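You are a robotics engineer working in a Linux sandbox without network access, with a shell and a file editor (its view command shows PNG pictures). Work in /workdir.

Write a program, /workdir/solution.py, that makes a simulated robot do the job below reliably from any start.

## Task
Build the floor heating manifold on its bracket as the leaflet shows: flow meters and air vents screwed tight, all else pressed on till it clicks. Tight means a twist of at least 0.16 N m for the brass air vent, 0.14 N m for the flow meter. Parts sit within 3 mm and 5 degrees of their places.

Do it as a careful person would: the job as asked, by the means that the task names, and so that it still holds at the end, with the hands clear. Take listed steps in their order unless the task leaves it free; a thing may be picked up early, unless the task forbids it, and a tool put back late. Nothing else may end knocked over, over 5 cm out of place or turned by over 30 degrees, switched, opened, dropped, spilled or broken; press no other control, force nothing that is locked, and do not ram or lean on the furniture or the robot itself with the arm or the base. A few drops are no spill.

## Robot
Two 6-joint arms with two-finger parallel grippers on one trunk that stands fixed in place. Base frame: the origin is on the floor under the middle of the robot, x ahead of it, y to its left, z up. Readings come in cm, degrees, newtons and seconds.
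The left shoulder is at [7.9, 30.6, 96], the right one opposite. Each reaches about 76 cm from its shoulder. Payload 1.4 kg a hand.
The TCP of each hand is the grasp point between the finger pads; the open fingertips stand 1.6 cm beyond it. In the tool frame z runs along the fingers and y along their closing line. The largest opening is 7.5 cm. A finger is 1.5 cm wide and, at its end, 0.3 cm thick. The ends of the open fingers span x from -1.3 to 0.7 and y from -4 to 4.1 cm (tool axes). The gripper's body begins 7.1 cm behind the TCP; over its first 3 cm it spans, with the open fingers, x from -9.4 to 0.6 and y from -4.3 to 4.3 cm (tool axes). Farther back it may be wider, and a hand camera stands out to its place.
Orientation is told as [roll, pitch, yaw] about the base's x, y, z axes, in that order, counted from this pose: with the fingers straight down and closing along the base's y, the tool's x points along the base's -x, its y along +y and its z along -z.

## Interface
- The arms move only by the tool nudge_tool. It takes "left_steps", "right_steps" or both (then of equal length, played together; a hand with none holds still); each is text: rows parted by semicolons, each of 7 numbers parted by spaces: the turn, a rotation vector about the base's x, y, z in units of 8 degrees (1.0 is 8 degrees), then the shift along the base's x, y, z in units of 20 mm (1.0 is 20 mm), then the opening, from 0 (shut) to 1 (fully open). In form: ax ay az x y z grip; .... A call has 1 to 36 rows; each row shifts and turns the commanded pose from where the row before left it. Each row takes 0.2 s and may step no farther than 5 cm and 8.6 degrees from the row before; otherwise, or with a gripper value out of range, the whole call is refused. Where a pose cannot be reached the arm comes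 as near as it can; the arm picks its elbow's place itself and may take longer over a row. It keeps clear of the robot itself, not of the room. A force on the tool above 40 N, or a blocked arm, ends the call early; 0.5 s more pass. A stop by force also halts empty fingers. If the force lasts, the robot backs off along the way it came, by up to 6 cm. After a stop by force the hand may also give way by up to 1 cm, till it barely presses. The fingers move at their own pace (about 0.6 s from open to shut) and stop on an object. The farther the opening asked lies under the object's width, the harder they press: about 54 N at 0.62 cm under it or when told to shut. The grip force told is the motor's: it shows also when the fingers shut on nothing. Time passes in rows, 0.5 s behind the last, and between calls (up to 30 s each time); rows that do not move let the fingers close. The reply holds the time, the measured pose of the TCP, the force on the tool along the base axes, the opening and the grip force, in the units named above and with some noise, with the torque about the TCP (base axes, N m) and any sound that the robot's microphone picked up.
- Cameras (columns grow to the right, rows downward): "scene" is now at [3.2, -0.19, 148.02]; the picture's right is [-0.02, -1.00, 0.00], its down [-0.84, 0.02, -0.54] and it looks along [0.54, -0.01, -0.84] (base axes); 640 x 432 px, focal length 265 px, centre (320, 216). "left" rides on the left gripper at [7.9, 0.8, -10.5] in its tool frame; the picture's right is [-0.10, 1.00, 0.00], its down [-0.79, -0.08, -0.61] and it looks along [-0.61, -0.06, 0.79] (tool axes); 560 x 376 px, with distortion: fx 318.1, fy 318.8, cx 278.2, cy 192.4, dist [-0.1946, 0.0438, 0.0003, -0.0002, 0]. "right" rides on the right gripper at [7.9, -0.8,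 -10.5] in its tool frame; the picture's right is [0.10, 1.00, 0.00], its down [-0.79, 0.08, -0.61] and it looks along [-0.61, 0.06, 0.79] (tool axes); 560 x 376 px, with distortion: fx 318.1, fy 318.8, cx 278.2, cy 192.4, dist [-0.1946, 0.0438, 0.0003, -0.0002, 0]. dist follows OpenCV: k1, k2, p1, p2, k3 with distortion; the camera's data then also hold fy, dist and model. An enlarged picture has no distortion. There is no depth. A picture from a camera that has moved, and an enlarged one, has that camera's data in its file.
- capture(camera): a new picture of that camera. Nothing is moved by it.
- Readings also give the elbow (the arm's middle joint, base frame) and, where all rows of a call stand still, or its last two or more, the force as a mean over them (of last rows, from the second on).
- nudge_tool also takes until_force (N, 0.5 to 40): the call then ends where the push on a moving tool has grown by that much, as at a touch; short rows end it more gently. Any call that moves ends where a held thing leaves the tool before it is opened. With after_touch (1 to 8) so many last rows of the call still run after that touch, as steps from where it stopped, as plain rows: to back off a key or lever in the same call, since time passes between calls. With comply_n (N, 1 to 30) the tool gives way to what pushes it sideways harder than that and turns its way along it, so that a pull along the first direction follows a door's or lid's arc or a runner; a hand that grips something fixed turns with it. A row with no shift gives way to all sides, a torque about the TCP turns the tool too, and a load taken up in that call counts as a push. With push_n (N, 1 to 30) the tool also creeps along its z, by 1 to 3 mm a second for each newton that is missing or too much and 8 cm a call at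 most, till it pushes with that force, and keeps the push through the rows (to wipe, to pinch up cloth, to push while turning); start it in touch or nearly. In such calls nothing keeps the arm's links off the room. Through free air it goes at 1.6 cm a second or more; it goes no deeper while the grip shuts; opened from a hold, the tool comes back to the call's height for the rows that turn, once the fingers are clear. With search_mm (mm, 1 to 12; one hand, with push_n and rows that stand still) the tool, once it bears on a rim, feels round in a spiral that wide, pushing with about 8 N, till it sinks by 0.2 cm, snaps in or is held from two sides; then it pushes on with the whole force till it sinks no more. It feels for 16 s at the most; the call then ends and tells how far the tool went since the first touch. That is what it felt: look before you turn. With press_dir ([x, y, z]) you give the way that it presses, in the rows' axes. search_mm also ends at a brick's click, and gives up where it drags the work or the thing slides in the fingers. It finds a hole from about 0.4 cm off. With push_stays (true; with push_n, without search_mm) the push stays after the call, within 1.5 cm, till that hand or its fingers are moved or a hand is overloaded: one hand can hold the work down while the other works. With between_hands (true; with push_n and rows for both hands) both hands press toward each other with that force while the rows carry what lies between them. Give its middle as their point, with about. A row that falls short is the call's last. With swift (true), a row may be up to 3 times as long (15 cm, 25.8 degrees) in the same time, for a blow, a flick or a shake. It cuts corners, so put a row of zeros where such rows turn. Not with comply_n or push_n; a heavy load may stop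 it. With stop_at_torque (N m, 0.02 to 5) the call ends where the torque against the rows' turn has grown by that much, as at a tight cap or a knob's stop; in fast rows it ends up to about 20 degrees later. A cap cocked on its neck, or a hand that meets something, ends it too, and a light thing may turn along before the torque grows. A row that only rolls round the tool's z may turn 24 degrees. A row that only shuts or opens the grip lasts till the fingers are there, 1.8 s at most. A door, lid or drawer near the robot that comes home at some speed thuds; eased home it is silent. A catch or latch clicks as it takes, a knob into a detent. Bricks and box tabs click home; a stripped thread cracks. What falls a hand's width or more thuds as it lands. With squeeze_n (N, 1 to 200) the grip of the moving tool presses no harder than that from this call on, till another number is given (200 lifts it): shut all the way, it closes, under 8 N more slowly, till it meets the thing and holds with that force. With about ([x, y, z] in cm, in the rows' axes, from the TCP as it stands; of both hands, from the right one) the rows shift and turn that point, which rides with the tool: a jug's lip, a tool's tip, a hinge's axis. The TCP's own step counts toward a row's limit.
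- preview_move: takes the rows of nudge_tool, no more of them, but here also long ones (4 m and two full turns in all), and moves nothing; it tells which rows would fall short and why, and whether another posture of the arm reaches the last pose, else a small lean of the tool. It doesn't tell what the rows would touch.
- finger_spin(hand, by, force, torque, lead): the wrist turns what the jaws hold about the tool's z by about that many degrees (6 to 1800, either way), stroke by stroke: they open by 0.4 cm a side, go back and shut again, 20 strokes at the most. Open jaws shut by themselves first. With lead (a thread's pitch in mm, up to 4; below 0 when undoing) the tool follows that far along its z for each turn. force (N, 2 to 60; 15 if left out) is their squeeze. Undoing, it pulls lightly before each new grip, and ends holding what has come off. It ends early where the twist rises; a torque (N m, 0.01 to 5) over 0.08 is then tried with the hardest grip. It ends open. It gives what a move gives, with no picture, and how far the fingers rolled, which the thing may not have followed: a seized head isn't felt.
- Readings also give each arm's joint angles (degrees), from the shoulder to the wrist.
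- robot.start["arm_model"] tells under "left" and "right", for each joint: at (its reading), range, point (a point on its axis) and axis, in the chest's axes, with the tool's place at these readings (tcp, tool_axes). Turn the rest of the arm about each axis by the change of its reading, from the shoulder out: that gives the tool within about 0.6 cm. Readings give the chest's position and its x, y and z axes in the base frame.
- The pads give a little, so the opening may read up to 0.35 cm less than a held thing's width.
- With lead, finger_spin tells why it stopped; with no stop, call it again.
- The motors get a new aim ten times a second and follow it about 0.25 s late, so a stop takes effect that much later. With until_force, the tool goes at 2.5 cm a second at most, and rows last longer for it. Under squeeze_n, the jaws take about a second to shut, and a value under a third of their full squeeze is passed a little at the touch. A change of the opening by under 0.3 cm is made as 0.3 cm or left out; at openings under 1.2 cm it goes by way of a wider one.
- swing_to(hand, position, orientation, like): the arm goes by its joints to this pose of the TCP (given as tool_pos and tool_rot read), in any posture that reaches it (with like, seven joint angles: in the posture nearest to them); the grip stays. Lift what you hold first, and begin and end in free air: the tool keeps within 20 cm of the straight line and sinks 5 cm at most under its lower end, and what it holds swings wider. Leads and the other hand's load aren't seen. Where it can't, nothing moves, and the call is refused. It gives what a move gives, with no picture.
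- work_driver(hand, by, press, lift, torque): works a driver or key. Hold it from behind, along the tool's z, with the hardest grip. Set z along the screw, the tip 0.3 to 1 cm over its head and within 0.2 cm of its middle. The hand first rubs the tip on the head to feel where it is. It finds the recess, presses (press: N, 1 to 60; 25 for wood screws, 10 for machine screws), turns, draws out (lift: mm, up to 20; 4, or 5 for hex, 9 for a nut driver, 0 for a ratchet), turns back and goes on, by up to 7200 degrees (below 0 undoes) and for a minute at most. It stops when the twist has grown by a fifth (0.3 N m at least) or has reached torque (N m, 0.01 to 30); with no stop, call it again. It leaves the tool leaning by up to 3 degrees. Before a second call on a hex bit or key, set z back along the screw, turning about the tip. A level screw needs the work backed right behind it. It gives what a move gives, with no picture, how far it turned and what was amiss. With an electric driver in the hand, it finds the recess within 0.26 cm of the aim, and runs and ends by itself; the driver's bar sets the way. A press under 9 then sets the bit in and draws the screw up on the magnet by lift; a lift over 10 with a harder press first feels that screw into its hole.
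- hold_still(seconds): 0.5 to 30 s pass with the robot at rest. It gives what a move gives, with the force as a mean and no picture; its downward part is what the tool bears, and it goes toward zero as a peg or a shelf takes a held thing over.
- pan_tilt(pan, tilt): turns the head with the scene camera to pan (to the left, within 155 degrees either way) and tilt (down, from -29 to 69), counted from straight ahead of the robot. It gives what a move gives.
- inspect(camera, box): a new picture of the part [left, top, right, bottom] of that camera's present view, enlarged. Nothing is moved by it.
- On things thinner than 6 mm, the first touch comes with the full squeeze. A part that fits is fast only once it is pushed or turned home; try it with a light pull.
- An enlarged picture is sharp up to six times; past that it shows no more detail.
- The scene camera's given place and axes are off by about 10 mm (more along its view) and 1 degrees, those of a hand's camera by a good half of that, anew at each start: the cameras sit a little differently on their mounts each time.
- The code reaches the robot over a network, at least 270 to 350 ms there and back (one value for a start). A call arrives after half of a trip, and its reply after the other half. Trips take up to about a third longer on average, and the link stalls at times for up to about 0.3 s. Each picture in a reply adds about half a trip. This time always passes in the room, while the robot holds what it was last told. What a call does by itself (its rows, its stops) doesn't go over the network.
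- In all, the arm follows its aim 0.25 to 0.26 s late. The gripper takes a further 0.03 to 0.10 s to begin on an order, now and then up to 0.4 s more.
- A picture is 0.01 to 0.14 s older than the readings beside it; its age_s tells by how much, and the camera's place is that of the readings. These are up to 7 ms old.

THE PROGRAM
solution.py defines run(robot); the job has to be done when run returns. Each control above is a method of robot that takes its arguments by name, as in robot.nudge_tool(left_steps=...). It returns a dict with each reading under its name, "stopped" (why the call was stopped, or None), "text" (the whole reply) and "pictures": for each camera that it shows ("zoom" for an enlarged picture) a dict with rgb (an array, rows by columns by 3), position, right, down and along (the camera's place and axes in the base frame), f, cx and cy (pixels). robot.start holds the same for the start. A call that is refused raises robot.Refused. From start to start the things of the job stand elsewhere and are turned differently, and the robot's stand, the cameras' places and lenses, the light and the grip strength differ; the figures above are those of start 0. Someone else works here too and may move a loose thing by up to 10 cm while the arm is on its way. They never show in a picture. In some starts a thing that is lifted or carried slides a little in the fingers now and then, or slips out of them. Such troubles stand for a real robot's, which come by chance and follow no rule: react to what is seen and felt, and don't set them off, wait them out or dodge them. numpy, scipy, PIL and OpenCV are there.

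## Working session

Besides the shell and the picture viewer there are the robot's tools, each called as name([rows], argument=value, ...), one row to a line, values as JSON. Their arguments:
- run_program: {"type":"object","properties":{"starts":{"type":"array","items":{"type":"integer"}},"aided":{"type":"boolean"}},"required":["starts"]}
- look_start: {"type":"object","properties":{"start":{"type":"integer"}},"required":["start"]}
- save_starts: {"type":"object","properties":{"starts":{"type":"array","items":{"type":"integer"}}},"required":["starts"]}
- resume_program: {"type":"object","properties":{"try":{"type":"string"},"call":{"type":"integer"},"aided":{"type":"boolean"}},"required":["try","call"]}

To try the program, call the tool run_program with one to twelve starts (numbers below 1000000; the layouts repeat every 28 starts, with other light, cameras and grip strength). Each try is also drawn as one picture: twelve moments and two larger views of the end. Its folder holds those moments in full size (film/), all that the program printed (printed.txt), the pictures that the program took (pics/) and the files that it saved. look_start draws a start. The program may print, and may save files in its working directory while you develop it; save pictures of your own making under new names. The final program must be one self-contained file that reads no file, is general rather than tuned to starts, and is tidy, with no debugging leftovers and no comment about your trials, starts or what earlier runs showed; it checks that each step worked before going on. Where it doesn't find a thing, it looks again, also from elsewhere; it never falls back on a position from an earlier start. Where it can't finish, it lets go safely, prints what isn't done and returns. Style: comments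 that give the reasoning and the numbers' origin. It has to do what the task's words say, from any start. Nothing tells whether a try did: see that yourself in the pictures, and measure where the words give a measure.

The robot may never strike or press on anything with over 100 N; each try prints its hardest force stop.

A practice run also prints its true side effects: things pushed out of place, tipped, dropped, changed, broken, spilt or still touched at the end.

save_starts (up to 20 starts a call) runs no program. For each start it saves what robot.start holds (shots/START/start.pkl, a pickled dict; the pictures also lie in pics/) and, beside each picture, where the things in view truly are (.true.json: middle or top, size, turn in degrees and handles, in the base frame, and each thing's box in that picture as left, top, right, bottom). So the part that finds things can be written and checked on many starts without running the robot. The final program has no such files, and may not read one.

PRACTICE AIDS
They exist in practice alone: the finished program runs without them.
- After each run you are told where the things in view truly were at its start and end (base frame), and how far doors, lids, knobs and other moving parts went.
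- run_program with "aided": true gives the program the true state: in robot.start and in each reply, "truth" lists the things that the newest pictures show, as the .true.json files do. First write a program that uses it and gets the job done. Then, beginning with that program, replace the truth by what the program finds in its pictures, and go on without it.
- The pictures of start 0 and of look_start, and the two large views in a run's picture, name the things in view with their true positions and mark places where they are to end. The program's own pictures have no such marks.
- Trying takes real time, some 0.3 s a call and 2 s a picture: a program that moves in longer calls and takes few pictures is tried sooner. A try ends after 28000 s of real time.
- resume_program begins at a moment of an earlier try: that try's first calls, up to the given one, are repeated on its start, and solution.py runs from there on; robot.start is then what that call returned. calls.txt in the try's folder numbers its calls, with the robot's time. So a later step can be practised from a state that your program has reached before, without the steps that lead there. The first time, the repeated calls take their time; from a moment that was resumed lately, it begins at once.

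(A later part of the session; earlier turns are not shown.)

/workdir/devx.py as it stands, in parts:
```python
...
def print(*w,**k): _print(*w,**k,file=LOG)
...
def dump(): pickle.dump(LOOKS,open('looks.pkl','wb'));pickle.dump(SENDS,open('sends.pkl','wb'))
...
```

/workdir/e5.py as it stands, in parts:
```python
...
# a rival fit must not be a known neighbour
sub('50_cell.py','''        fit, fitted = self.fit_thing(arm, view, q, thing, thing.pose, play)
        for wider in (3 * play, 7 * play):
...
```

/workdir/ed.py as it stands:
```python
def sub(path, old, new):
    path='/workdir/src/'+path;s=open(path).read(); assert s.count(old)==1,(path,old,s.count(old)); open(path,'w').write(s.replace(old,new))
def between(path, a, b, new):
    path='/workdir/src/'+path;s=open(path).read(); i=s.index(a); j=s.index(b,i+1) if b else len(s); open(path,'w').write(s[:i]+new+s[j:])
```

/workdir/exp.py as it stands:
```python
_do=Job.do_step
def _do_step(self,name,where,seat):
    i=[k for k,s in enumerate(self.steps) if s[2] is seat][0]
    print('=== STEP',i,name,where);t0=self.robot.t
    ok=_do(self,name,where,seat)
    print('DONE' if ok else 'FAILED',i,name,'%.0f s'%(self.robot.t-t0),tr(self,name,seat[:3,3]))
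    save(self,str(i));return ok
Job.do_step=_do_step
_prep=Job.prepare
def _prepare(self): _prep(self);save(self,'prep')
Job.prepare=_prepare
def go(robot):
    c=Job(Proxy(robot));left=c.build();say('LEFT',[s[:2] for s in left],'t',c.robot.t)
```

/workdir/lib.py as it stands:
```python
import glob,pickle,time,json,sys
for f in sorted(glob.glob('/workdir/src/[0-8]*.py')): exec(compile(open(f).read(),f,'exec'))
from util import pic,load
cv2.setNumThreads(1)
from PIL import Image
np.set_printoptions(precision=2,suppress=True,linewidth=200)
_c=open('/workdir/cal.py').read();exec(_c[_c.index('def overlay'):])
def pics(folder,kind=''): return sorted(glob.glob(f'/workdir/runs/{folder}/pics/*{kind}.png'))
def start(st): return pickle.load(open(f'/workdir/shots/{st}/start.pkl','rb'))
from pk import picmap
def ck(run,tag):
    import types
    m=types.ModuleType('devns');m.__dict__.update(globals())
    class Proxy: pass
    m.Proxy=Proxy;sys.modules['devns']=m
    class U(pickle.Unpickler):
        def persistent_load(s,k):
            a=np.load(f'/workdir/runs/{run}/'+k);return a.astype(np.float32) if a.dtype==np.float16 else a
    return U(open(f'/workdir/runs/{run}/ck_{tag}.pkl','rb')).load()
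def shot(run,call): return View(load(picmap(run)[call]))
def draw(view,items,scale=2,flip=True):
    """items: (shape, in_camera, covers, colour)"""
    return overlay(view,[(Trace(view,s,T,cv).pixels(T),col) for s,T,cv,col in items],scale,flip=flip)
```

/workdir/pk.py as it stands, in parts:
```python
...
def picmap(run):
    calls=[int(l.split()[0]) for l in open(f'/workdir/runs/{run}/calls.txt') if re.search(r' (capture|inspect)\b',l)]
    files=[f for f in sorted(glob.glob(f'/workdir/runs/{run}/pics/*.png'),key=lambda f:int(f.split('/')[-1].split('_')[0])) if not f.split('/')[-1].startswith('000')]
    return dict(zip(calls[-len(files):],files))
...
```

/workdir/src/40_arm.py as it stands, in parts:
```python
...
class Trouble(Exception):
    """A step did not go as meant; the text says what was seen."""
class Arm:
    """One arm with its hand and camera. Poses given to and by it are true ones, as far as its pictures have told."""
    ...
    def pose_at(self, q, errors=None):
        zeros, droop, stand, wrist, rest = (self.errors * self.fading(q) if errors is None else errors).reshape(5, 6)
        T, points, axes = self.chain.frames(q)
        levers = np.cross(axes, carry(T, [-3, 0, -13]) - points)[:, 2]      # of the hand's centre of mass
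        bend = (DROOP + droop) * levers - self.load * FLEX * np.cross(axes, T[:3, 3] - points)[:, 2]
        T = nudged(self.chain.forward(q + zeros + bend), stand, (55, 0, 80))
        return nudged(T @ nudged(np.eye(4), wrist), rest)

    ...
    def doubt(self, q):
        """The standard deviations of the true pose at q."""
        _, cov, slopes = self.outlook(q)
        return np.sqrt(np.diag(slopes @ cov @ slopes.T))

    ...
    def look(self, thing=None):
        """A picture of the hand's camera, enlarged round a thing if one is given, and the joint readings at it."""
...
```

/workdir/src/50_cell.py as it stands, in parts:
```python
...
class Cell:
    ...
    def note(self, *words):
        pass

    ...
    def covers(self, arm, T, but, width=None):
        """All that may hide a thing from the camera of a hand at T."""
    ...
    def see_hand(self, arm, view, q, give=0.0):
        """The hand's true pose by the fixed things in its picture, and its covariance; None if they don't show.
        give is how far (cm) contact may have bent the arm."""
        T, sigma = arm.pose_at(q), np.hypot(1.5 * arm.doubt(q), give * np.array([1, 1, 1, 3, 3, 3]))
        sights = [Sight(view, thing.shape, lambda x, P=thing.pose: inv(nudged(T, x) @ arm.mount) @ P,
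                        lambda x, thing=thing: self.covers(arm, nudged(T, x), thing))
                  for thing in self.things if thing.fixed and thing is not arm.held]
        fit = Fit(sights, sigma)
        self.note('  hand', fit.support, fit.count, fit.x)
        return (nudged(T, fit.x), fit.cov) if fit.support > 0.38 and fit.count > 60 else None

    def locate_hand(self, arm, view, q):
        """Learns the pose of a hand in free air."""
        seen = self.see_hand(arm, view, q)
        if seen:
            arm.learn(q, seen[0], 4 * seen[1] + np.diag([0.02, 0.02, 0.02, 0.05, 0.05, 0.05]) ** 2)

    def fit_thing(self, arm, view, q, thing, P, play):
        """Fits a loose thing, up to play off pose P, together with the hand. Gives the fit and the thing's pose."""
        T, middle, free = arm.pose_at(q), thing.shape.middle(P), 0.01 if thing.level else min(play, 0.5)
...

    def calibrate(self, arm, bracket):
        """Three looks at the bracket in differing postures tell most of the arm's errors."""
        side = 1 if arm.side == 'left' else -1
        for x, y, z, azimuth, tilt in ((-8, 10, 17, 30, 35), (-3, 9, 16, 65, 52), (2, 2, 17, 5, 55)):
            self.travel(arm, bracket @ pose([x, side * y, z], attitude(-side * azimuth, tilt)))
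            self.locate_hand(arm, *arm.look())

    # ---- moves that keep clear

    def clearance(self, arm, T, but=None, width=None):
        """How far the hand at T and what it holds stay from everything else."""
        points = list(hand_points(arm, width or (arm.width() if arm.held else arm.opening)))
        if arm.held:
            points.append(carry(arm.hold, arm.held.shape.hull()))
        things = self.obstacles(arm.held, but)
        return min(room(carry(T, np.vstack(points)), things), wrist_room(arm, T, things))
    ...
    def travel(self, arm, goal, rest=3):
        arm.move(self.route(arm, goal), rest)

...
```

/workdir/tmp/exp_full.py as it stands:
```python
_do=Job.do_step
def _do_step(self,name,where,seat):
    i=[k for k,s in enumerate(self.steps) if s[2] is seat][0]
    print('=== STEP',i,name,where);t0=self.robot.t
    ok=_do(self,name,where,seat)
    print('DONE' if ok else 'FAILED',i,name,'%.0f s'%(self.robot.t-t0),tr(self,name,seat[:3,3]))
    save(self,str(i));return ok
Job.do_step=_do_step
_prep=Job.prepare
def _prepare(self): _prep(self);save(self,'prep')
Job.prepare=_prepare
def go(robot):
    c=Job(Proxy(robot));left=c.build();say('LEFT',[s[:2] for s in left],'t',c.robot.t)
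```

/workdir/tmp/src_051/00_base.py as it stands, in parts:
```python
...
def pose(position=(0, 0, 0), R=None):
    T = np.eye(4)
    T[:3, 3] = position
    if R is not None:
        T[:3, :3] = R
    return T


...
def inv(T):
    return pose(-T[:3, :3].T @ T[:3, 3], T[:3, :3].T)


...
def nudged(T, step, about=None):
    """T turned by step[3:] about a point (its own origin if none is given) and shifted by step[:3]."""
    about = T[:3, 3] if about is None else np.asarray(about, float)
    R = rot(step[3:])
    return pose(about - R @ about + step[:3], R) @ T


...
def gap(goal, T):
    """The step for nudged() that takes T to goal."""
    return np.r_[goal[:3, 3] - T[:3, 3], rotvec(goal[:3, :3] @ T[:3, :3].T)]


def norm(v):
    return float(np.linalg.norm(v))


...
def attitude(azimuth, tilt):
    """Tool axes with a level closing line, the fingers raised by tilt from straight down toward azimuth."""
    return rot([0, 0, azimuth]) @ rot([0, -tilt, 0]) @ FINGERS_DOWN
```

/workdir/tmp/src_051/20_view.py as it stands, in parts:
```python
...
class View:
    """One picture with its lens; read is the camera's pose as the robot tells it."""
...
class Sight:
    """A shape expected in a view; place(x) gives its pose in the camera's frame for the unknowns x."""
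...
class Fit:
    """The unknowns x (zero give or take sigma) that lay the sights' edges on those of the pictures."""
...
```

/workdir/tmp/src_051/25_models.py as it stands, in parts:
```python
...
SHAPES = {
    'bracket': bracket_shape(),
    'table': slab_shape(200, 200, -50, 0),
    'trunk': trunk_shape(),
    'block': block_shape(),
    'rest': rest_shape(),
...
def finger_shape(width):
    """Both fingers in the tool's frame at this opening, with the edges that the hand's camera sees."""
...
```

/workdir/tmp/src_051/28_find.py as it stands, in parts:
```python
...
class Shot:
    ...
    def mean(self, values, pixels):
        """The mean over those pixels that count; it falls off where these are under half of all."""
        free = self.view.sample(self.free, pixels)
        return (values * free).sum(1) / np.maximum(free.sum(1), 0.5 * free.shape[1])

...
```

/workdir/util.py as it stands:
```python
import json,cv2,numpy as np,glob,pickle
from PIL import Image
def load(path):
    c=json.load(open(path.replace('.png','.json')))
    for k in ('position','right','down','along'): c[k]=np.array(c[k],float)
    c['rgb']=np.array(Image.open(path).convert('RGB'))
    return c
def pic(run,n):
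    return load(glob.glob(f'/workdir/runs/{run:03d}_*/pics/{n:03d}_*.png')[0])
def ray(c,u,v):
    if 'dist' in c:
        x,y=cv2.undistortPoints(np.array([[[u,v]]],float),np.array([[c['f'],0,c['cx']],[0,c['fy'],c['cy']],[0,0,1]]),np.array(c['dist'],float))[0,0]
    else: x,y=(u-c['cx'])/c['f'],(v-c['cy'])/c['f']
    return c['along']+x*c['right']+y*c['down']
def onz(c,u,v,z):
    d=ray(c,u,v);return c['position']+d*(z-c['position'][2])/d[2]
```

```bash
cd /workdir; for r in runs/04[4-9]_* runs/05[0-6]_* runs/037_*; do if grep -q '\] mount' $r/log.txt 2>/dev/null; then echo "$r $(grep '   hand' $r/log.txt | head -6 | awk 'NR==1||NR==4' | sed 's/.*hand //' | tr '\n' '|')"; fi; done | head -70; python pk.py 056_start72 3 1 8 10 12 051_start72:8 15 17
```

```text
runs/044_start0 0.78 947 [ 0.49  0.18  0.8  -1.29 -1.94  0.32]|0.82 961 [ 0.47  0.07  0.14  2.57  1.45 -2.04]|
runs/044_start4 0.84 879 [-0.4   1.36 -0.29 -0.09  2.75  1.2 ]|0.83 934 [-0.81  0.53  0.71  1.57 -1.46 -1.15]|
runs/045_start12 0.82 967 [ 1.98  0.89  1.24 -2.2  -3.48  0.27]|0.76 1020 [ 2.3   0.42 -0.38 -0.88  1.82 -0.46]|
runs/045_start28 0.74 959 [ 0.55  0.35  0.83 -1.2  -2.22  0.94]|0.75 967 [ 0.87  0.26  0.16  2.54  1.49 -1.34]|
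runs/045_start4 0.83 877 [-0.39  1.37 -0.3  -0.11  2.76  1.17]|0.83 936 [-0.81  0.49  0.68  1.58 -1.44 -1.2 ]|
runs/045_start9 0.73 899 [-0.58 -0.25 -0.56 -0.52  4.56 -0.52]|0.51 927 [ -3.02  -1.32   0.15  -0.77 -11.83   1.8 ]|
runs/047_start57 0.75 925 [ 2.24  1.62 -0.58  2.27  3.    2.76]|0.76 978 [ 2.11  0.6   0.79 -0.2  -2.68  1.16]|
runs/047_start58 0.71 947 [-1.56  0.79  1.12 -0.69 -3.49  1.78]|0.78 951 [-1.14  1.4   0.61 -1.7  -2.82  1.8 ]|
runs/047_start59 0.72 977 [ 0.11 -0.63  0.64 -2.07 -0.81 -1.15]|0.76 917 [-0.07 -0.41  0.94  1.59 -2.75 -0.5 ]|
runs/047_start60 0.79 981 [ 1.32  0.53 -0.24  0.01  2.72  1.09]|0.78 945 [ 0.82 -0.33  0.69  1.49 -1.44 -1.9 ]|
runs/047_start61 0.74 903 [ 0.08  2.85  0.12  1.38 -0.05  2.21]|0.79 1012 [ 0.5   2.29  0.41  0.26 -0.76  2.39]|
runs/047_start62 0.73 952 [-0.48 -0.46  0.4   1.56 -0.98  0.22]|0.79 942 [-0.64 -0.42  0.67 -1.26 -3.27  1.21]|
runs/047_start63 0.75 958 [ 2.47  0.06  0.32  0.22 -0.93 -0.85]|0.8 972 [ 2.41 -0.51 -0.35 -2.18  0.93 -0.08]|
runs/047_start64 0.72 923 [ 1.6   0.78  0.6   0.04 -1.88  0.08]|0.77 978 [ 1.72  0.45 -0.04 -2.97 -0.22  0.19]|
runs/047_start65 0.73 960 [ 1.12  2.99 -0.57 -0.91  4.35 -0.36]|0.8 979 [ 0.52  2.21  1.13 -0.78 -4.44  2.34]|
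runs/047_start66 0.8 940 [ 0.48  1.32  0.68  0.19 -2.68 -2.  ]|0.76 982 [ 0.42  1.13  0.17 -2.06 -1.21  0.18]|
runs/047_start67 0.83 970 [ 1.08 -0.18  1.45  1.08 -6.17 -2.3 ]|0.75 996 [ 1.19  0.02 -0.34 -2.23  0.98 -1.69]|
runs/047_start68 0.76 941 [-0.83 -0.86  1.23 -2.52 -3.01 -0.1 ]|0.8 929 [-0.59 -1.12 -0.39 -0.94  2.   -1.  ]|
runs/049_start63 0.75 959 [ 2.41  0.04  0.29  0.25 -0.94 -0.83]|0.79 967 [ 2.41 -0.51 -0.36 -2.22  0.96 -0.13]|
runs/049_start65 0.72 958 [ 1.16  3.01 -0.58 -0.93  4.33 -0.43]|0.8 980 [ 0.54  2.2   1.1  -0.77 -4.43  2.26]|
runs/049_start67 0.82 974 [ 1.14 -0.12  1.43  1.11 -6.18 -2.23]|0.74 991 [ 1.19  0.04 -0.34 -2.23  0.97 -1.73]|
runs/049_start68 0.76 946 [-0.83 -0.86  1.21 -2.52 -2.96 -0.12]|0.81 925 [-0.59 -1.14 -0.39 -0.95  2.   -1.01]|
runs/051_start56 0.72 959 [ 0.26 -0.81  0.88 -1.37 -2.14  1.7 ]|0.81 936 [ 0.64 -0.74  0.22  2.66  1.29 -0.8 ]|
runs/051_start60 0.79 972 [ 1.27  0.39 -0.27  0.02  2.76  0.96]|0.77 950 [ 0.83 -0.27  0.71  1.54 -1.46 -1.78]|
runs/051_start63 0.76 961 [ 2.41 -0.01  0.28  0.2  -0.96 -0.98]|0.81 962 [ 2.41 -0.39 -0.31 -2.18  0.94  0.03]|
runs/051_start69 0.8 945 [ 1.03  0.96  0.78  0.88 -2.83 -1.76]|0.82 991 [ 1.14  0.69 -0.38 -0.01  2.77 -1.79]|
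runs/051_start70 0.81 942 [ 0.49 -0.58  1.16 -1.65 -3.2   1.73]|0.76 934 [ 0.53 -0.11  0.46  1.17 -0.63 -1.98]|
runs/051_start71 0.77 936 [-1.75 -0.71  1.23 -2.99 -3.07  1.85]|0.81 883 [-1.23 -0.68 -0.39 -0.51  2.1  -0.76]|
runs/051_start72 0.8 947 [ 1.09  0.24  0.54  5.17 -3.86 -4.57]|0.79 903 [ 0.82 -0.42 -0.64 -2.84  2.42 -0.77]|
runs/051_start73 0.77 924 [-1.22 -0.62  0.11 -0.03  0.5  -0.35]|0.78 919 [-1.9   0.01  1.88  3.39 -6.12 -1.33]|
runs/051_start85 0.79 938 [-0.    0.78 -0.73  2.04  3.    1.59]|0.81 971 [-0.73  0.08  0.77 -0.22 -2.62  0.26]|
runs/051_start86 0.83 991 [ 0.59 -1.75  1.13 -0.9  -3.71  0.95]|0.83 924 [ 0.7  -1.2   0.58 -1.69 -2.73  0.69]|
runs/051_start87 0.78 917 [-1.11  0.33  0.68 -2.06 -0.9  -0.55]|0.74 935 [-1.01  0.78  0.93  1.74 -2.64  0.16]|
runs/051_start88 0.8 918 [-0.95  1.53 -0.33 -0.02  2.69  1.17]|0.75 967 [-1.34  0.85  0.69  1.65 -1.39 -0.82]|
runs/056_start56 0.72 960 [ 0.28 -0.85  0.87 -1.39 -2.13  1.65]|0.81 935 [ 0.65 -0.69  0.21  2.65  1.33 -0.79]|
runs/056_start60 0.79 971 [ 1.25  0.36 -0.25  0.    2.73  0.91]|0.77 949 [ 0.83 -0.26  0.7   1.54 -1.47 -1.8 ]|
runs/056_start72 0.5 926 [ 1.58  2.59  0.37  2.99 -3.95 -7.56]|0.78 902 [ 0.85 -0.41 -0.66 -2.84  2.43 -0.8 ]|
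runs/056_start73 0.78 923 [-1.2  -0.59  0.11 -0.05  0.49 -0.29]|0.78 918 [-1.91  0.07  1.84  3.46 -6.08 -1.24]|
runs/037_start28 0.74 960 [ 0.5   0.36  0.84 -1.21 -2.18  0.93]|0.75 971 [ 0.83  0.29  0.16  2.58  1.44 -1.27]|
runs/037_start29 0.74 939 [ 1.35  0.93 -0.55  2.47  2.84  1.34]|0.75 942 [ 0.57 -0.17  0.77 -0.29 -2.93 -0.26]|
runs/037_start31 0.78 921 [-0.62  1.05  0.67 -2.21 -1.15 -0.58]|0.79 943 [-0.48  1.28  0.87  1.75 -2.58  0.69]|
runs/037_start34 0.79 867 [-0.56  0.78  0.32  1.36 -1.2   0.46]|0.82 966 [-0.58  0.81  0.75 -1.16 -3.21  1.77]|
runs/037_start36 0.75 1013 [ 0.45 -1.52  0.6  -0.37 -1.5  -0.71]|0.82 904 [ 0.64 -1.92 -0.04 -3.1  -0.22  0.16]|
runs/037_start39 0.82 913 [-2.28 -1.52  1.36  0.68 -5.96 -1.64]|0.82 935 [-1.98 -1.2  -0.35 -2.19  1.28 -1.35]|
runs/037_start41 0.8 938 [-1.3   0.62  0.77  0.76 -2.91 -0.65]|0.82 909 [-0.91  0.32 -0.39 -0.22  2.98 -1.07]|
runs/037_start42 0.73 927 [-1.6  -1.8   1.16 -1.89 -2.99  2.52]|0.79 898 [-1.42 -1.31  0.38  1.21 -0.46 -1.82]|
runs/037_start44 0.77 938 [ 0.08  1.25  0.51  5.24 -3.58 -3.75]|0.8 916 [-0.27  0.28 -0.59 -3.18  2.35 -0.81]|
runs/037_start45 0.78 991 [ 1.72  0.73  0.15 -0.35  0.22  1.07]|0.77 917 [ 1.55  1.07  1.89  3.39 -6.07  0.44]|
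```

View /workdir/tmp/m.png

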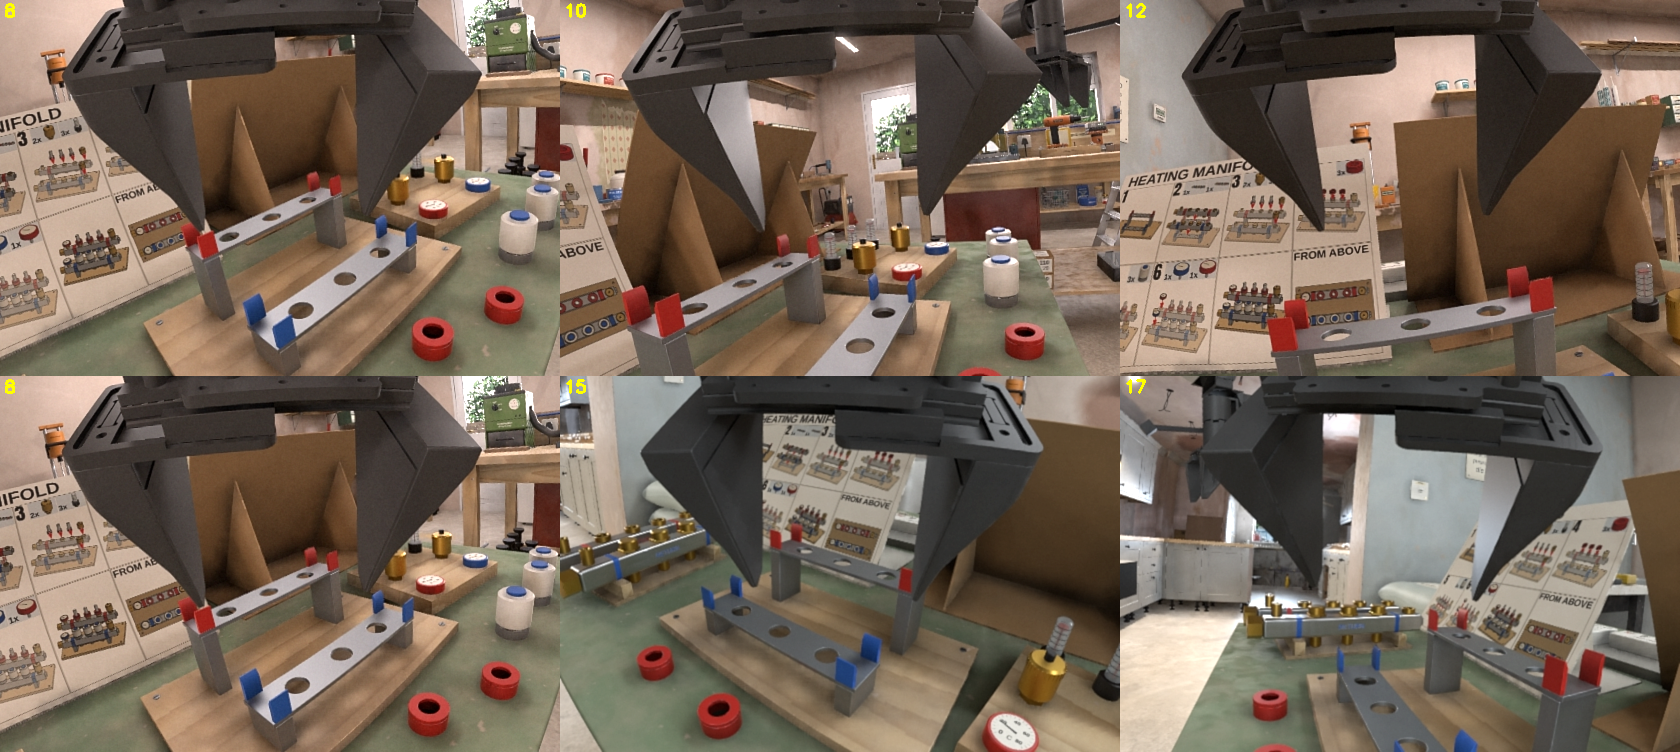

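```bash
cd /workdir; cat > t80.py <<'E'
from lib import *
import re,os
runs=[os.path.basename(r) for r in sorted(glob.glob('runs/0[345]*_*')) if os.path.exists(r+'/looks.pkl') and os.path.exists(r+'/log.txt') and '] mount' in open(r+'/log.txt').read() and r[5:8] in('037','045','047','051','056')]
data=[]
for r in runs:
    L=pickle.load(open(f'runs/{r}/looks.pkl','rb'));m=picmap(r)
    for side in('left','right'):
        ls=[l for l in L if l['side']==side][:3]
        data.append(dict(run=r,side=side,looks=[dict(file=m[l['call']],T=l['T'],seen=l['seen'],mount=l['mount'],width=l['width'],q=l['q'],things=l['things']) for l in ls]))
pickle.dump(data,open('tmp/cal_looks.pkl','wb'));print(len(data))
st=start(0)
class R: start=st
a=Arm(R,'left');l=data[0]['looks'][0];print(1.5*a.doubt(l['q']))
xs=np.array([gap(d['looks'][0]['seen'][0],d['looks'][0]['T']) for d in data]);print(xs.mean(0),xs.std(0),abs(xs).max(0))
E
python t80.py
```

```text
84
[2.22 2.23 1.37 3.26 3.35 3.53]
[ 0.2   0.18  0.4   0.02 -1.03 -0.18] [1.24 1.03 0.63 1.9  2.86 1.63] [ 3.02  2.99  1.89  5.24 11.83  7.56]
```

```bash
cd /workdir; cat > t81.py <<'E'
from lib import *
data=pickle.load(open('tmp/cal_looks.pkl','rb'))
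SIG=np.array([2.22,2.23,1.37,3.26,3.35,3.53])
def fit_at(view,l,T,sigma,search=True):
    P=l['things'][0][1];cov=[(finger_shape(l['width']),inv(l['mount']),0.1)]
    f=Fit([Sight(view,SHAPES['bracket'],lambda x:inv(nudged(T,x)@l['mount'])@P,cov)],sigma,search)
    return f.support,nudged(T,f.x)
if __name__=='__main__':
    rng=np.random.default_rng(int(sys.argv[1]));out=[]
    for d in data[int(sys.argv[1])::2]:
        l=d['looks'][0];view=View(load(l['file']))
        s0,T0=fit_at(view,l,l['seen'][0],SIG/10,False)
        if s0<0.65: print(d['run'],d['side'],'bad',s0);continue
        for k in range(3):
            e=rng.normal(size=6)*[1.3,1.3,0.7,2.3,3,2]*1.3
            T=nudged(T0,e);t=time.time()
            s,T1=fit_at(view,l,T,SIG);t=time.time()-t
            g=gap(T1,T0);ok=norm(g[:3])<0.3
            row=[ok,s]
            if not ok:
                tries=[]
                s2,T2=fit_at(view,l,T1,SIG);tries.append((round(s2,2),norm(gap(T2,T0)[:3])<0.3))
                for j in range(6):
                    s2,T2=fit_at(view,l,nudged(T,rng.normal(size=6)*SIG*0.7),SIG*0.7);tries.append((round(s2,2),norm(gap(T2,T0)[:3])<0.3))
                print(d['run'],d['side'],e,'s %.2f'%s,g,'t %.1f'%t,[(float(a),int(b)) for a,b in tries])
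            out.append(row)
    out=np.array(out);print('ok',out[:,0].mean(),len(out),'min good',out[out[:,0]>0,1].min(),'max bad',out[out[:,0]==0,1].max(initial=0))
E
(python t81.py 0 > tmp/a0.txt 2>&1 & python t81.py 1 > tmp/a1.txt 2>&1; wait); cat tmp/a0.txt tmp/a1.txt
```

```text
037_start28 left [-3.93 -0.37 -1.13 -2.19 -2.12 -0.82] s 0.46 [ 0.52 -0.59 -1.1  -0.1  -1.6   1.27] t 0.2 [(0.74, 1), (0.74, 1), (0.75, 1), (0.74, 1), (0.74, 1), (0.74, 1), (0.74, 1)]
037_start31 left [-2.16  1.07  0.53  3.87 -2.94  4.39] s 0.60 [-0.25 -1.28  0.17  1.33  0.01  1.91] t 0.2 [(0.78, 1), (0.78, 1), (0.79, 1), (0.78, 1), (0.54, 0), (0.54, 0), (0.78, 1)]
037_start45 left [ -2.12  -2.    -1.61  -2.88 -12.11  -2.97] s 0.46 [ 0.   -0.49 -1.01  0.35 -3.06  0.85] t 0.2 [(0.78, 1), (0.78, 1), (0.41, 0), (0.36, 0), (0.35, 0), (0.35, 0), (0.33, 0)]
047_start57 left [-2.32  3.38  0.86 -1.13 -3.19 -2.52] s 0.47 [ 0.18  1.85 -0.36 -0.81 -0.34 -0.7 ] t 0.3 [(0.75, 1), (0.75, 1), (0.75, 1), (0.75, 1), (0.75, 1), (0.75, 1), (0.75, 1)]
047_start57 left [-2.43  3.58 -1.22  2.75 -4.37  2.99] s 0.48 [-0.04 -1.56 -0.19  1.12 -0.55  1.5 ] t 0.2 [(0.75, 1), (0.47, 0), (0.46, 0), (0.43, 0), (0.75, 1), (0.37, 0), (0.38, 0)]
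047_start59 left [  0.27   2.37  -0.36  -0.76 -15.21   1.2 ] s 0.39 [-1.36  0.72 -1.37 -3.36 -4.43  0.56] t 0.2 [(0.72, 1), (0.3, 0), (0.32, 0), (0.3, 0), (0.35, 0), (0.32, 0), (0.49, 0)]
047_start63 left [-0.25  0.59 -0.1  -2.4  -3.39  1.11] s 0.56 [ 0.27  0.75 -0.27 -1.07 -0.23 -1.58] t 0.2 [(0.75, 1), (0.75, 1), (0.75, 1), (0.75, 1), (0.75, 1), (0.75, 1), (0.75, 1)]
047_start64 left [-1.02 -0.97 -0.55 -6.86  0.41 -3.29] s 0.60 [ 0.21  0.5  -0.24 -0.78 -0.19 -1.06] t 0.2 [(0.72, 1), (0.72, 1), (0.72, 1), (0.72, 1), (0.72, 1), (0.72, 1), (0.5, 0)]
047_start68 left [ 0.79  0.89  1.25 -5.43  6.78  3.3 ] s 0.52 [ 0.26  1.51 -0.08 -1.35  0.13 -2.41] t 0.2 [(0.76, 1), (0.77, 1), (0.76, 1), (0.76, 1), (0.43, 0), (0.76, 1), (0.77, 1)]
051_start69 left [ 0.9   2.95 -0.77 -5.4  -1.89  0.23] s 0.58 [ 0.35  1.02 -0.33 -1.35 -0.2  -1.89] t 0.2 [(0.8, 1), (0.8, 1), (0.75, 1), (0.8, 1), (0.8, 1), (0.53, 0), (0.8, 1)]
051_start86 left [ 0.67 -2.95 -0.4  -0.44 -5.56  4.89] s 0.45 [-1.95  0.14 -1.69 -0.69 -9.75 -0.16] t 0.2 [(0.45, 0), (0.83, 1), (0.59, 0), (0.83, 1), (0.6, 0), (0.59, 0), (0.83, 1)]
051_start87 left [ 0.32  4.86 -0.16 -2.85  0.89  2.95] s 0.49 [ 0.43  2.21 -0.25 -1.97 -0.02 -3.42] t 0.2 [(0.62, 0), (0.34, 0), (0.78, 1), (0.78, 1), (0.39, 0), (0.78, 1), (0.42, 0)]
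056_start56 left [-1.73  1.1  -0.09  1.41 -2.45  3.12] s 0.49 [-0.5  -2.32 -0.04  2.05 -0.64  4.07] t 0.1 [(0.59, 0), (0.72, 1), (0.72, 1), (0.72, 1), (0.72, 1), (0.72, 1), (0.72, 1)]
056_start72 left bad 0.5037804414826854
ok 0.8943089430894309 123 min good 0.7146103007278487 max bad 0.5973472984383674
037_start31 right [-0.87 -2.79  0.15  0.33 -4.79 -1.78] s 0.63 [-0.43 -0.02 -0.24 -0.   -1.86  0.01] t 0.2 [(0.79, 1), (0.79, 1), (0.79, 1), (0.47, 0), (0.79, 1), (0.79, 1), (0.79, 1)]
037_start31 right [ 1.49  1.15 -0.58 -0.    1.74  1.22] s 0.50 [ 0.68  0.84 -1.08 -0.96 -1.18 -1.55] t 0.1 [(0.79, 1), (0.79, 1), (0.79, 1), (0.79, 1), (0.79, 1), (0.79, 1), (0.62, 0)]
037_start39 right [-1.06  0.39  0.64  1.98  7.69  0.54] s 0.49 [ 0.65 -2.97 -0.27  2.4   0.22  4.4 ] t 0.1 [(0.82, 1), (0.82, 1), (0.38, 0), (0.47, 0), (0.51, 0), (0.46, 0), (0.82, 1)]
037_start44 right [ 0.75 -0.39 -0.78  1.85 -6.87 -2.68] s 0.56 [ 0.37 -1.33 -0.2   1.5   0.05  2.43] t 0.2 [(0.8, 1), (0.62, 0), (0.4, 0), (0.8, 1), (0.57, 0), (0.8, 1), (0.8, 1)]
037_start45 right [-1.07 -1.37 -0.33 -0.34 -5.47 -0.09] s 0.61 [-0.51 -0.04 -0.09 -0.08 -1.82  0.  ] t 0.1 [(0.77, 1), (0.71, 1), (0.77, 1), (0.77, 1), (0.46, 0), (0.77, 1), (0.77, 1)]
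045_start4 right [ 2.   -1.69 -2.08  2.29 -4.66 -0.85] s 0.48 [-1.64 -0.17 -1.21  0.33 -7.91  0.27] t 0.2 [(0.47, 0), (0.83, 1), (0.82, 1), (0.83, 1), (0.82, 1), (0.83, 1), (0.83, 1)]
045_start9 right bad 0.5097693450168937
047_start61 right [ 0.45 -2.11  0.52  5.6   4.67  2.58] s 0.45 [ 0.58 -2.55 -0.44  3.27 -0.13  4.46] t 0.2 [(0.49, 0), (0.42, 0), (0.44, 0), (0.34, 0), (0.79, 1), (0.41, 0), (0.79, 1)]
047_start62 right [-3.06 -2.11 -0.12  0.93  2.69 -0.89] s 0.52 [ 0.08 -1.83 -0.1   0.53 -0.05  0.47] t 0.2 [(0.79, 1), (0.79, 1), (0.37, 0), (0.35, 0), (0.79, 1), (0.39, 0), (0.79, 1)]
047_start65 right [ 3.07  0.18  1.06 -0.21 -8.41  1.28] s 0.44 [-1.65  0.01 -0.8  -0.62 -7.28  0.28] t 0.2 [(0.44, 0), (0.27, 0), (0.4, 0), (0.31, 0), (0.37, 0), (0.44, 0), (0.46, 0)]
047_start65 right [-3.9   3.42 -1.    5.03  6.09  0.71] s 0.35 [-7.75  2.07 -0.9  -0.08  3.16 -0.52] t 0.2 [(0.33, 0), (0.32, 0), (0.26, 0), (0.36, 0), (0.33, 0), (0.8, 1), (0.8, 1)]
047_start67 right [-2.59  1.69 -0.09  4.73 -4.76 -0.69] s 0.43 [ 0.35  0.78 -0.67 -1.52 -0.81 -1.84] t 0.2 [(0.75, 1), (0.75, 1), (0.4, 0), (0.75, 1), (0.75, 1), (0.75, 1), (0.75, 1)]
051_start88 right [-0.93  1.51  0.18  1.5  -5.87  2.47] s 0.57 [-0.59 -0.01 -0.45 -0.01 -2.86  0.04] t 0.1 [(0.75, 1), (0.32, 0), (0.58, 0), (0.75, 1), (0.75, 1), (0.75, 1), (0.58, 0)]
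ok 0.9024390243902439 123 min good 0.7358145872973829 max bad 0.6268125342411776
```

```bash
cd /workdir; python - <<'E'
import glob,re,numpy as np
for pat in ('047','051','056'):
  for r in sorted(glob.glob(f'runs/{pat}_*')):
    s=np.array([[float(x) for x in m] for m in re.findall(r'   hand ([\d.]+) (\d+)',open(r+'/log.txt').read())])
    print(r[5:],len(s),np.percentile(s[:,0],[0,2,10,50]).round(2),np.percentile(s[:,1],[0,10,50]).round())
E
```

```text
047_start57 88 [0.69 0.7  0.72 0.75] [ 360.  616. 1069.]
047_start58 100 [0.61 0.66 0.7  0.75] [ 363.  596. 1016.]
047_start59 87 [0.65 0.67 0.71 0.76] [179. 562. 933.]
047_start60 101 [0.59 0.68 0.71 0.76] [353. 586. 981.]
047_start61 98 [0.56 0.66 0.7  0.76] [337. 619. 971.]
047_start62 101 [0.   0.67 0.69 0.73] [  0. 564. 942.]
047_start63 59 [0.69 0.71 0.72 0.76] [165. 366. 909.]
047_start64 108 [0.53 0.63 0.68 0.74] [ 53. 529. 996.]
047_start65 104 [0.66 0.67 0.7  0.76] [337. 594. 940.]
047_start66 89 [0.65 0.69 0.72 0.77] [296. 575. 972.]
047_start67 93 [0.64 0.66 0.67 0.72] [ 236.  600. 1001.]
047_start68 111 [0.   0.46 0.72 0.77] [   0.  593. 1092.]
051_start56 111 [0.   0.   0.   0.74] [  0.   0. 658.]
051_start60 110 [0.42 0.59 0.7  0.75] [ 22. 573. 910.]
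051_start63 92 [0.66 0.7  0.72 0.76] [171. 451. 962.]
051_start69 84 [0.41 0.73 0.74 0.78] [ 281.  612. 1049.]
051_start70 89 [0.67 0.7  0.74 0.77] [311. 570. 931.]
051_start71 91 [0.72 0.73 0.75 0.78] [361. 563. 965.]
051_start72 99 [0.64 0.66 0.69 0.75] [415. 486. 951.]
051_start73 113 [0.3  0.37 0.73 0.76] [  35.  584. 1025.]
051_start85 86 [0.71 0.72 0.74 0.78] [232. 584. 988.]
051_start86 92 [0.   0.   0.75 0.79] [  0. 597. 983.]
051_start87 85 [0.61 0.62 0.66 0.72] [ 330.  671. 1110.]
051_start88 101 [0.6  0.67 0.68 0.74] [  5. 561. 946.]
056_start56 88 [0.62 0.66 0.7  0.76] [327. 532. 900.]
056_start60 100 [0.64 0.7  0.72 0.76] [372. 590. 974.]
056_start72 368 [0.   0.   0.   0.54] [  0.   0. 588.]
056_start73 101 [0.   0.   0.71 0.76] [   0.  629. 1045.]
```

```bash
cd /workdir; cat > t82.py <<'E'
from t81 import *
rng=np.random.default_rng(int(sys.argv[1])+10);out=[]
for d in data[int(sys.argv[1])::2]:
    l=d['looks'][0];view=View(load(l['file']))
    s0,T0=fit_at(view,l,l['seen'][0],SIG/10,False)
    for k in range(3 if s0>0.65 else 1):
        e=rng.normal(size=6)*[1.3,1.3,0.7,2.3,3,2]*1.6
        T=nudged(T0,e) if s0>0.65 else l['T']
        best=fit_at(view,l,T,SIG);n=0
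        for step in [np.zeros(6),*np.diag(SIG),*-np.diag(SIG)]*2:
            if best[0]>0.7: break
            best=max(best,fit_at(view,l,nudged(best[1],step),0.7*SIG),key=lambda p:p[0]);n+=1
        g=gap(best[1],T0);ok=norm(g[:3])<0.3
        if not ok or n>6: print(d['run'],d['side'],e,'s %.2f'%best[0],n,g,s0)
        out.append([ok,best[0],n])
out=np.array(out);print('ok',out[:,0].mean(),len(out),'n',np.bincount(out[:,2].astype(int)))
E
(python t82.py 0 > tmp/a0.txt 2>&1 & python t82.py 1 > tmp/a1.txt 2>&1; wait); cat tmp/a0.txt tmp/a1.txt
```

```text
056_start56 left [  1.15  -1.08  -1.36  -6.51 -15.83   1.86] s 0.72 16 [-0.    0.   -0.01 -0.01 -0.02 -0.  ] 0.71799426533305
056_start72 left [-2.47 -1.49 -1.61 -0.37 -4.92  7.35] s 0.80 0 [-0.38 -2.14  0.19  2.04 -0.08  3.23] 0.5037804414826854
ok 0.9919354838709677 124 n [117   6   0   0   0   0   0   0   0   0   0   0   0   0   0   0   1]
045_start4 right [-3.15 -1.96  0.92  6.13 -0.12  3.49] s 0.76 0 [ 0.11 -0.34 -0.11  0.46 -0.09  0.66] 0.8266351344821194
045_start9 right [-0.55 -3.98  0.17  1.64 -2.06  0.97] s 0.77 1 [ 1.91  0.29  0.84 -0.15  7.16 -0.13] 0.5097693450168937
051_start69 right [ 2.16 -0.6  -0.13  1.74 -0.16  2.54] s 0.70 0 [ 0.09 -0.37 -0.08  0.47 -0.04  0.68] 0.8185713645954978
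ok 0.9758064516129032 124 n [101  16   5   2]
```

```bash
cd /workdir; cp -r src tmp/src_056; cat > e6.py <<'E'
from ed import *
between('50_cell.py','''        T, sigma = arm.pose_at(q), np.hypot(1.5''','''    def locate_hand''','''        def fit_from(T, sigma):
            fit = Fit([Sight(view, thing.shape, lambda x, P=thing.pose: inv(nudged(T, x) @ arm.mount) @ P,
                             lambda x, thing=thing: self.covers(arm, nudged(T, x), thing))
                       for thing in self.things if thing.fixed and thing is not arm.held], sigma)
            return fit, nudged(T, fit.x)

        sigma = np.hypot(1.5 * arm.doubt(q), give * np.array([1, 1, 1, 3, 3, 3]))
        (fit, T), unsure = fit_from(arm.pose_at(q), sigma), sigma[:3].max() > 1
        # Over a wide doubt the search is coarse and may settle on wrong edges: it starts anew all round its best fit.
        for step in 2 * [np.zeros(6), *np.diag(sigma), *np.diag(-sigma)] if unsure else ():
            fit, T = max((fit, T), fit_from(nudged(T, step), 0.7 * sigma), key=lambda found: found[0].support)
        self.note('  hand', fit.support, fit.count, gap(T, arm.pose_at(q)), 'UNSURE' if unsure else '')
        # In plain view a true fit finds over two thirds of the edges, and a false one about half.
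        return (T, fit.cov) if fit.support > (0.62 if unsure else 0.38) and fit.count > 60 else None

''')
between('50_cell.py','''        for x, y, z, azimuth, tilt in ((-8''','''    # ---- moves that keep clear''','''        views = (-8, 10, 17, 30, 35), (-3, 9, 16, 65, 52), (2, 2, 17, 5, 55)
        good = 0
        for x, y, z, azimuth, tilt in 3 * views:
            self.travel(arm, bracket @ pose([x, side * y, z], attitude(-side * azimuth, tilt)))
            good += self.locate_hand(arm, *arm.look())
            if good == len(views):
                return
        raise Trouble('the %s hand\\'s camera does not find the bracket' % arm.side)

''')
sub('50_cell.py','''        """Learns the pose of a hand in free air."""''','''        """Learns the pose of a hand in free air. Tells whether the picture showed it."""''')
sub('50_cell.py','''0.05, 0.05, 0.05]) ** 2)

    def fit_thing''','''0.05, 0.05, 0.05]) ** 2)
        return bool(seen)

    def fit_thing''')
E
cat ed.py; python e6.py; sed -n 30,62p src/50_cell.py; grep -n "def calibrate(" -A16 src/50_cell.py
```

```text
def sub(path, old, new):
    path='/workdir/src/'+path;s=open(path).read(); assert s.count(old)==1,(path,old,s.count(old)); open(path,'w').write(s.replace(old,new))
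def between(path, a, b, new):
    path='/workdir/src/'+path;s=open(path).read(); i=s.index(a); j=s.index(b,i+1) if b else len(s); open(path,'w').write(s[:i]+new+s[j:])
        covers = [(finger_shape(width or arm.width()), inv(arm.mount), 0.1)]
        if arm.held and arm.held is not but:
            covers.append((arm.held.shape, inv(arm.mount) @ arm.hold, 0.1))
        return covers + [(thing.shape, to_camera @ thing.pose, 0.0 if thing.fixed or thing.shape.slab else 0.1)
                         for thing in self.things if thing not in (but, arm.held)]

    def see_hand(self, arm, view, q, give=0.0):
        """The hand's true pose by the fixed things in its picture, and its covariance; None if they don't show.
        give is how far (cm) contact may have bent the arm."""
        def fit_from(T, sigma):
            fit = Fit([Sight(view, thing.shape, lambda x, P=thing.pose: inv(nudged(T, x) @ arm.mount) @ P,
                             lambda x, thing=thing: self.covers(arm, nudged(T, x), thing))
                       for thing in self.things if thing.fixed and thing is not arm.held], sigma)
            return fit, nudged(T, fit.x)

        sigma = np.hypot(1.5 * arm.doubt(q), give * np.array([1, 1, 1, 3, 3, 3]))
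        (fit, T), unsure = fit_from(arm.pose_at(q), sigma), sigma[:3].max() > 1
        # Over a wide doubt the search is coarse and may settle on wrong edges: it starts anew all round its best fit.
        for step in 2 * [np.zeros(6), *np.diag(sigma), *np.diag(-sigma)] if unsure else ():
            fit, T = max((fit, T), fit_from(nudged(T, step), 0.7 * sigma), key=lambda found: found[0].support)
        self.note('  hand', fit.support, fit.count, gap(T, arm.pose_at(q)), 'UNSURE' if unsure else '')
        # In plain view a true fit finds over two thirds of the edges, and a false one about half.
        return (T, fit.cov) if fit.support > (0.62 if unsure else 0.38) and fit.count > 60 else None

    def locate_hand(self, arm, view, q):
        """Learns the pose of a hand in free air. Tells whether the picture showed it."""
        seen = self.see_hand(arm, view, q)
        if seen:
            arm.learn(q, seen[0], 4 * seen[1] + np.diag([0.02, 0.02, 0.02, 0.05, 0.05, 0.05]) ** 2)
        return bool(seen)

    def fit_thing(self, arm, view, q, thing, P, play):
        """Fits a loose thing, up to play off pose P, together with the hand. Gives the fit and the thing's pose."""
115:    def calibrate(self, arm, bracket):
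116-        """Three looks at the bracket in differing postures tell most of the arm's errors."""
117-        side = 1 if arm.side == 'left' else -1
118-        views = (-8, 10, 17, 30, 35), (-3, 9, 16, 65, 52), (2, 2, 17, 5, 55)
119-        good = 0
120-        for x, y, z, azimuth, tilt in 3 * views:
121-            self.travel(arm, bracket @ pose([x, side * y, z], attitude(-side * azimuth, tilt)))
122-            good += self.locate_hand(arm, *arm.look())
123-            if good == len(views):
124-                return
125-        raise Trouble('the %s hand\'s camera does not find the bracket' % arm.side)
126-
127-    # ---- moves that keep clear
128-
129-    def clearance(self, arm, T, but=None, width=None):
130-        """How far the hand at T and what it holds stay from everything else."""
131-        points = list(hand_points(arm, width or (arm.width() if arm.held else arm.opening)))
```

```bash
cd /workdir; cat tmp/exp_full.py tmp/exp_inject.py > exp.py; ./mk.sh; cat mk.sh sm.sh sec.sh
```

```text
#!/bin/bash
cd /workdir; cat src/[0-8]*.py devx.py exp.py > solution.py; python -m py_compile solution.py
#!/bin/bash
# sm.sh run  -> troubles and failed steps of all starts of a run
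for d in /workdir/runs/$1_start*; do echo "## $(basename $d) $(grep -c ^DONE $d/log.txt) done"; grep -vE '^\[[0-9]+ [0-9]+\]|^CHECK|^DONE|PRESS|TRUTH|^=== |SAID \[.heard|torque grew|^ +\[[01]\., |^LEFT|SAID \[.hardest|SAID.*left the tool' $d/log.txt | uniq -c | sed -E 's/; the commanded pose is now the measured one//; s/^ +1 //' | cut -c1-${2:-170}; done
#!/bin/bash
# sec.sh run_folder step [n] [w] -> printed lines of one step
awk -v k="$2" '/^=== STEP/{p=($3==k)} p' /workdir/runs/$1/log.txt | grep -vE " found |^ +\[0\., [01]\., [01]\., 0\.\],$" | sed -E 's/Grip\(height=([0-9.]+).*/G\1/; s/  +/ /g; s/\[ /[/g' | cut -c1-${4:-140} | head -${3:-80}
```

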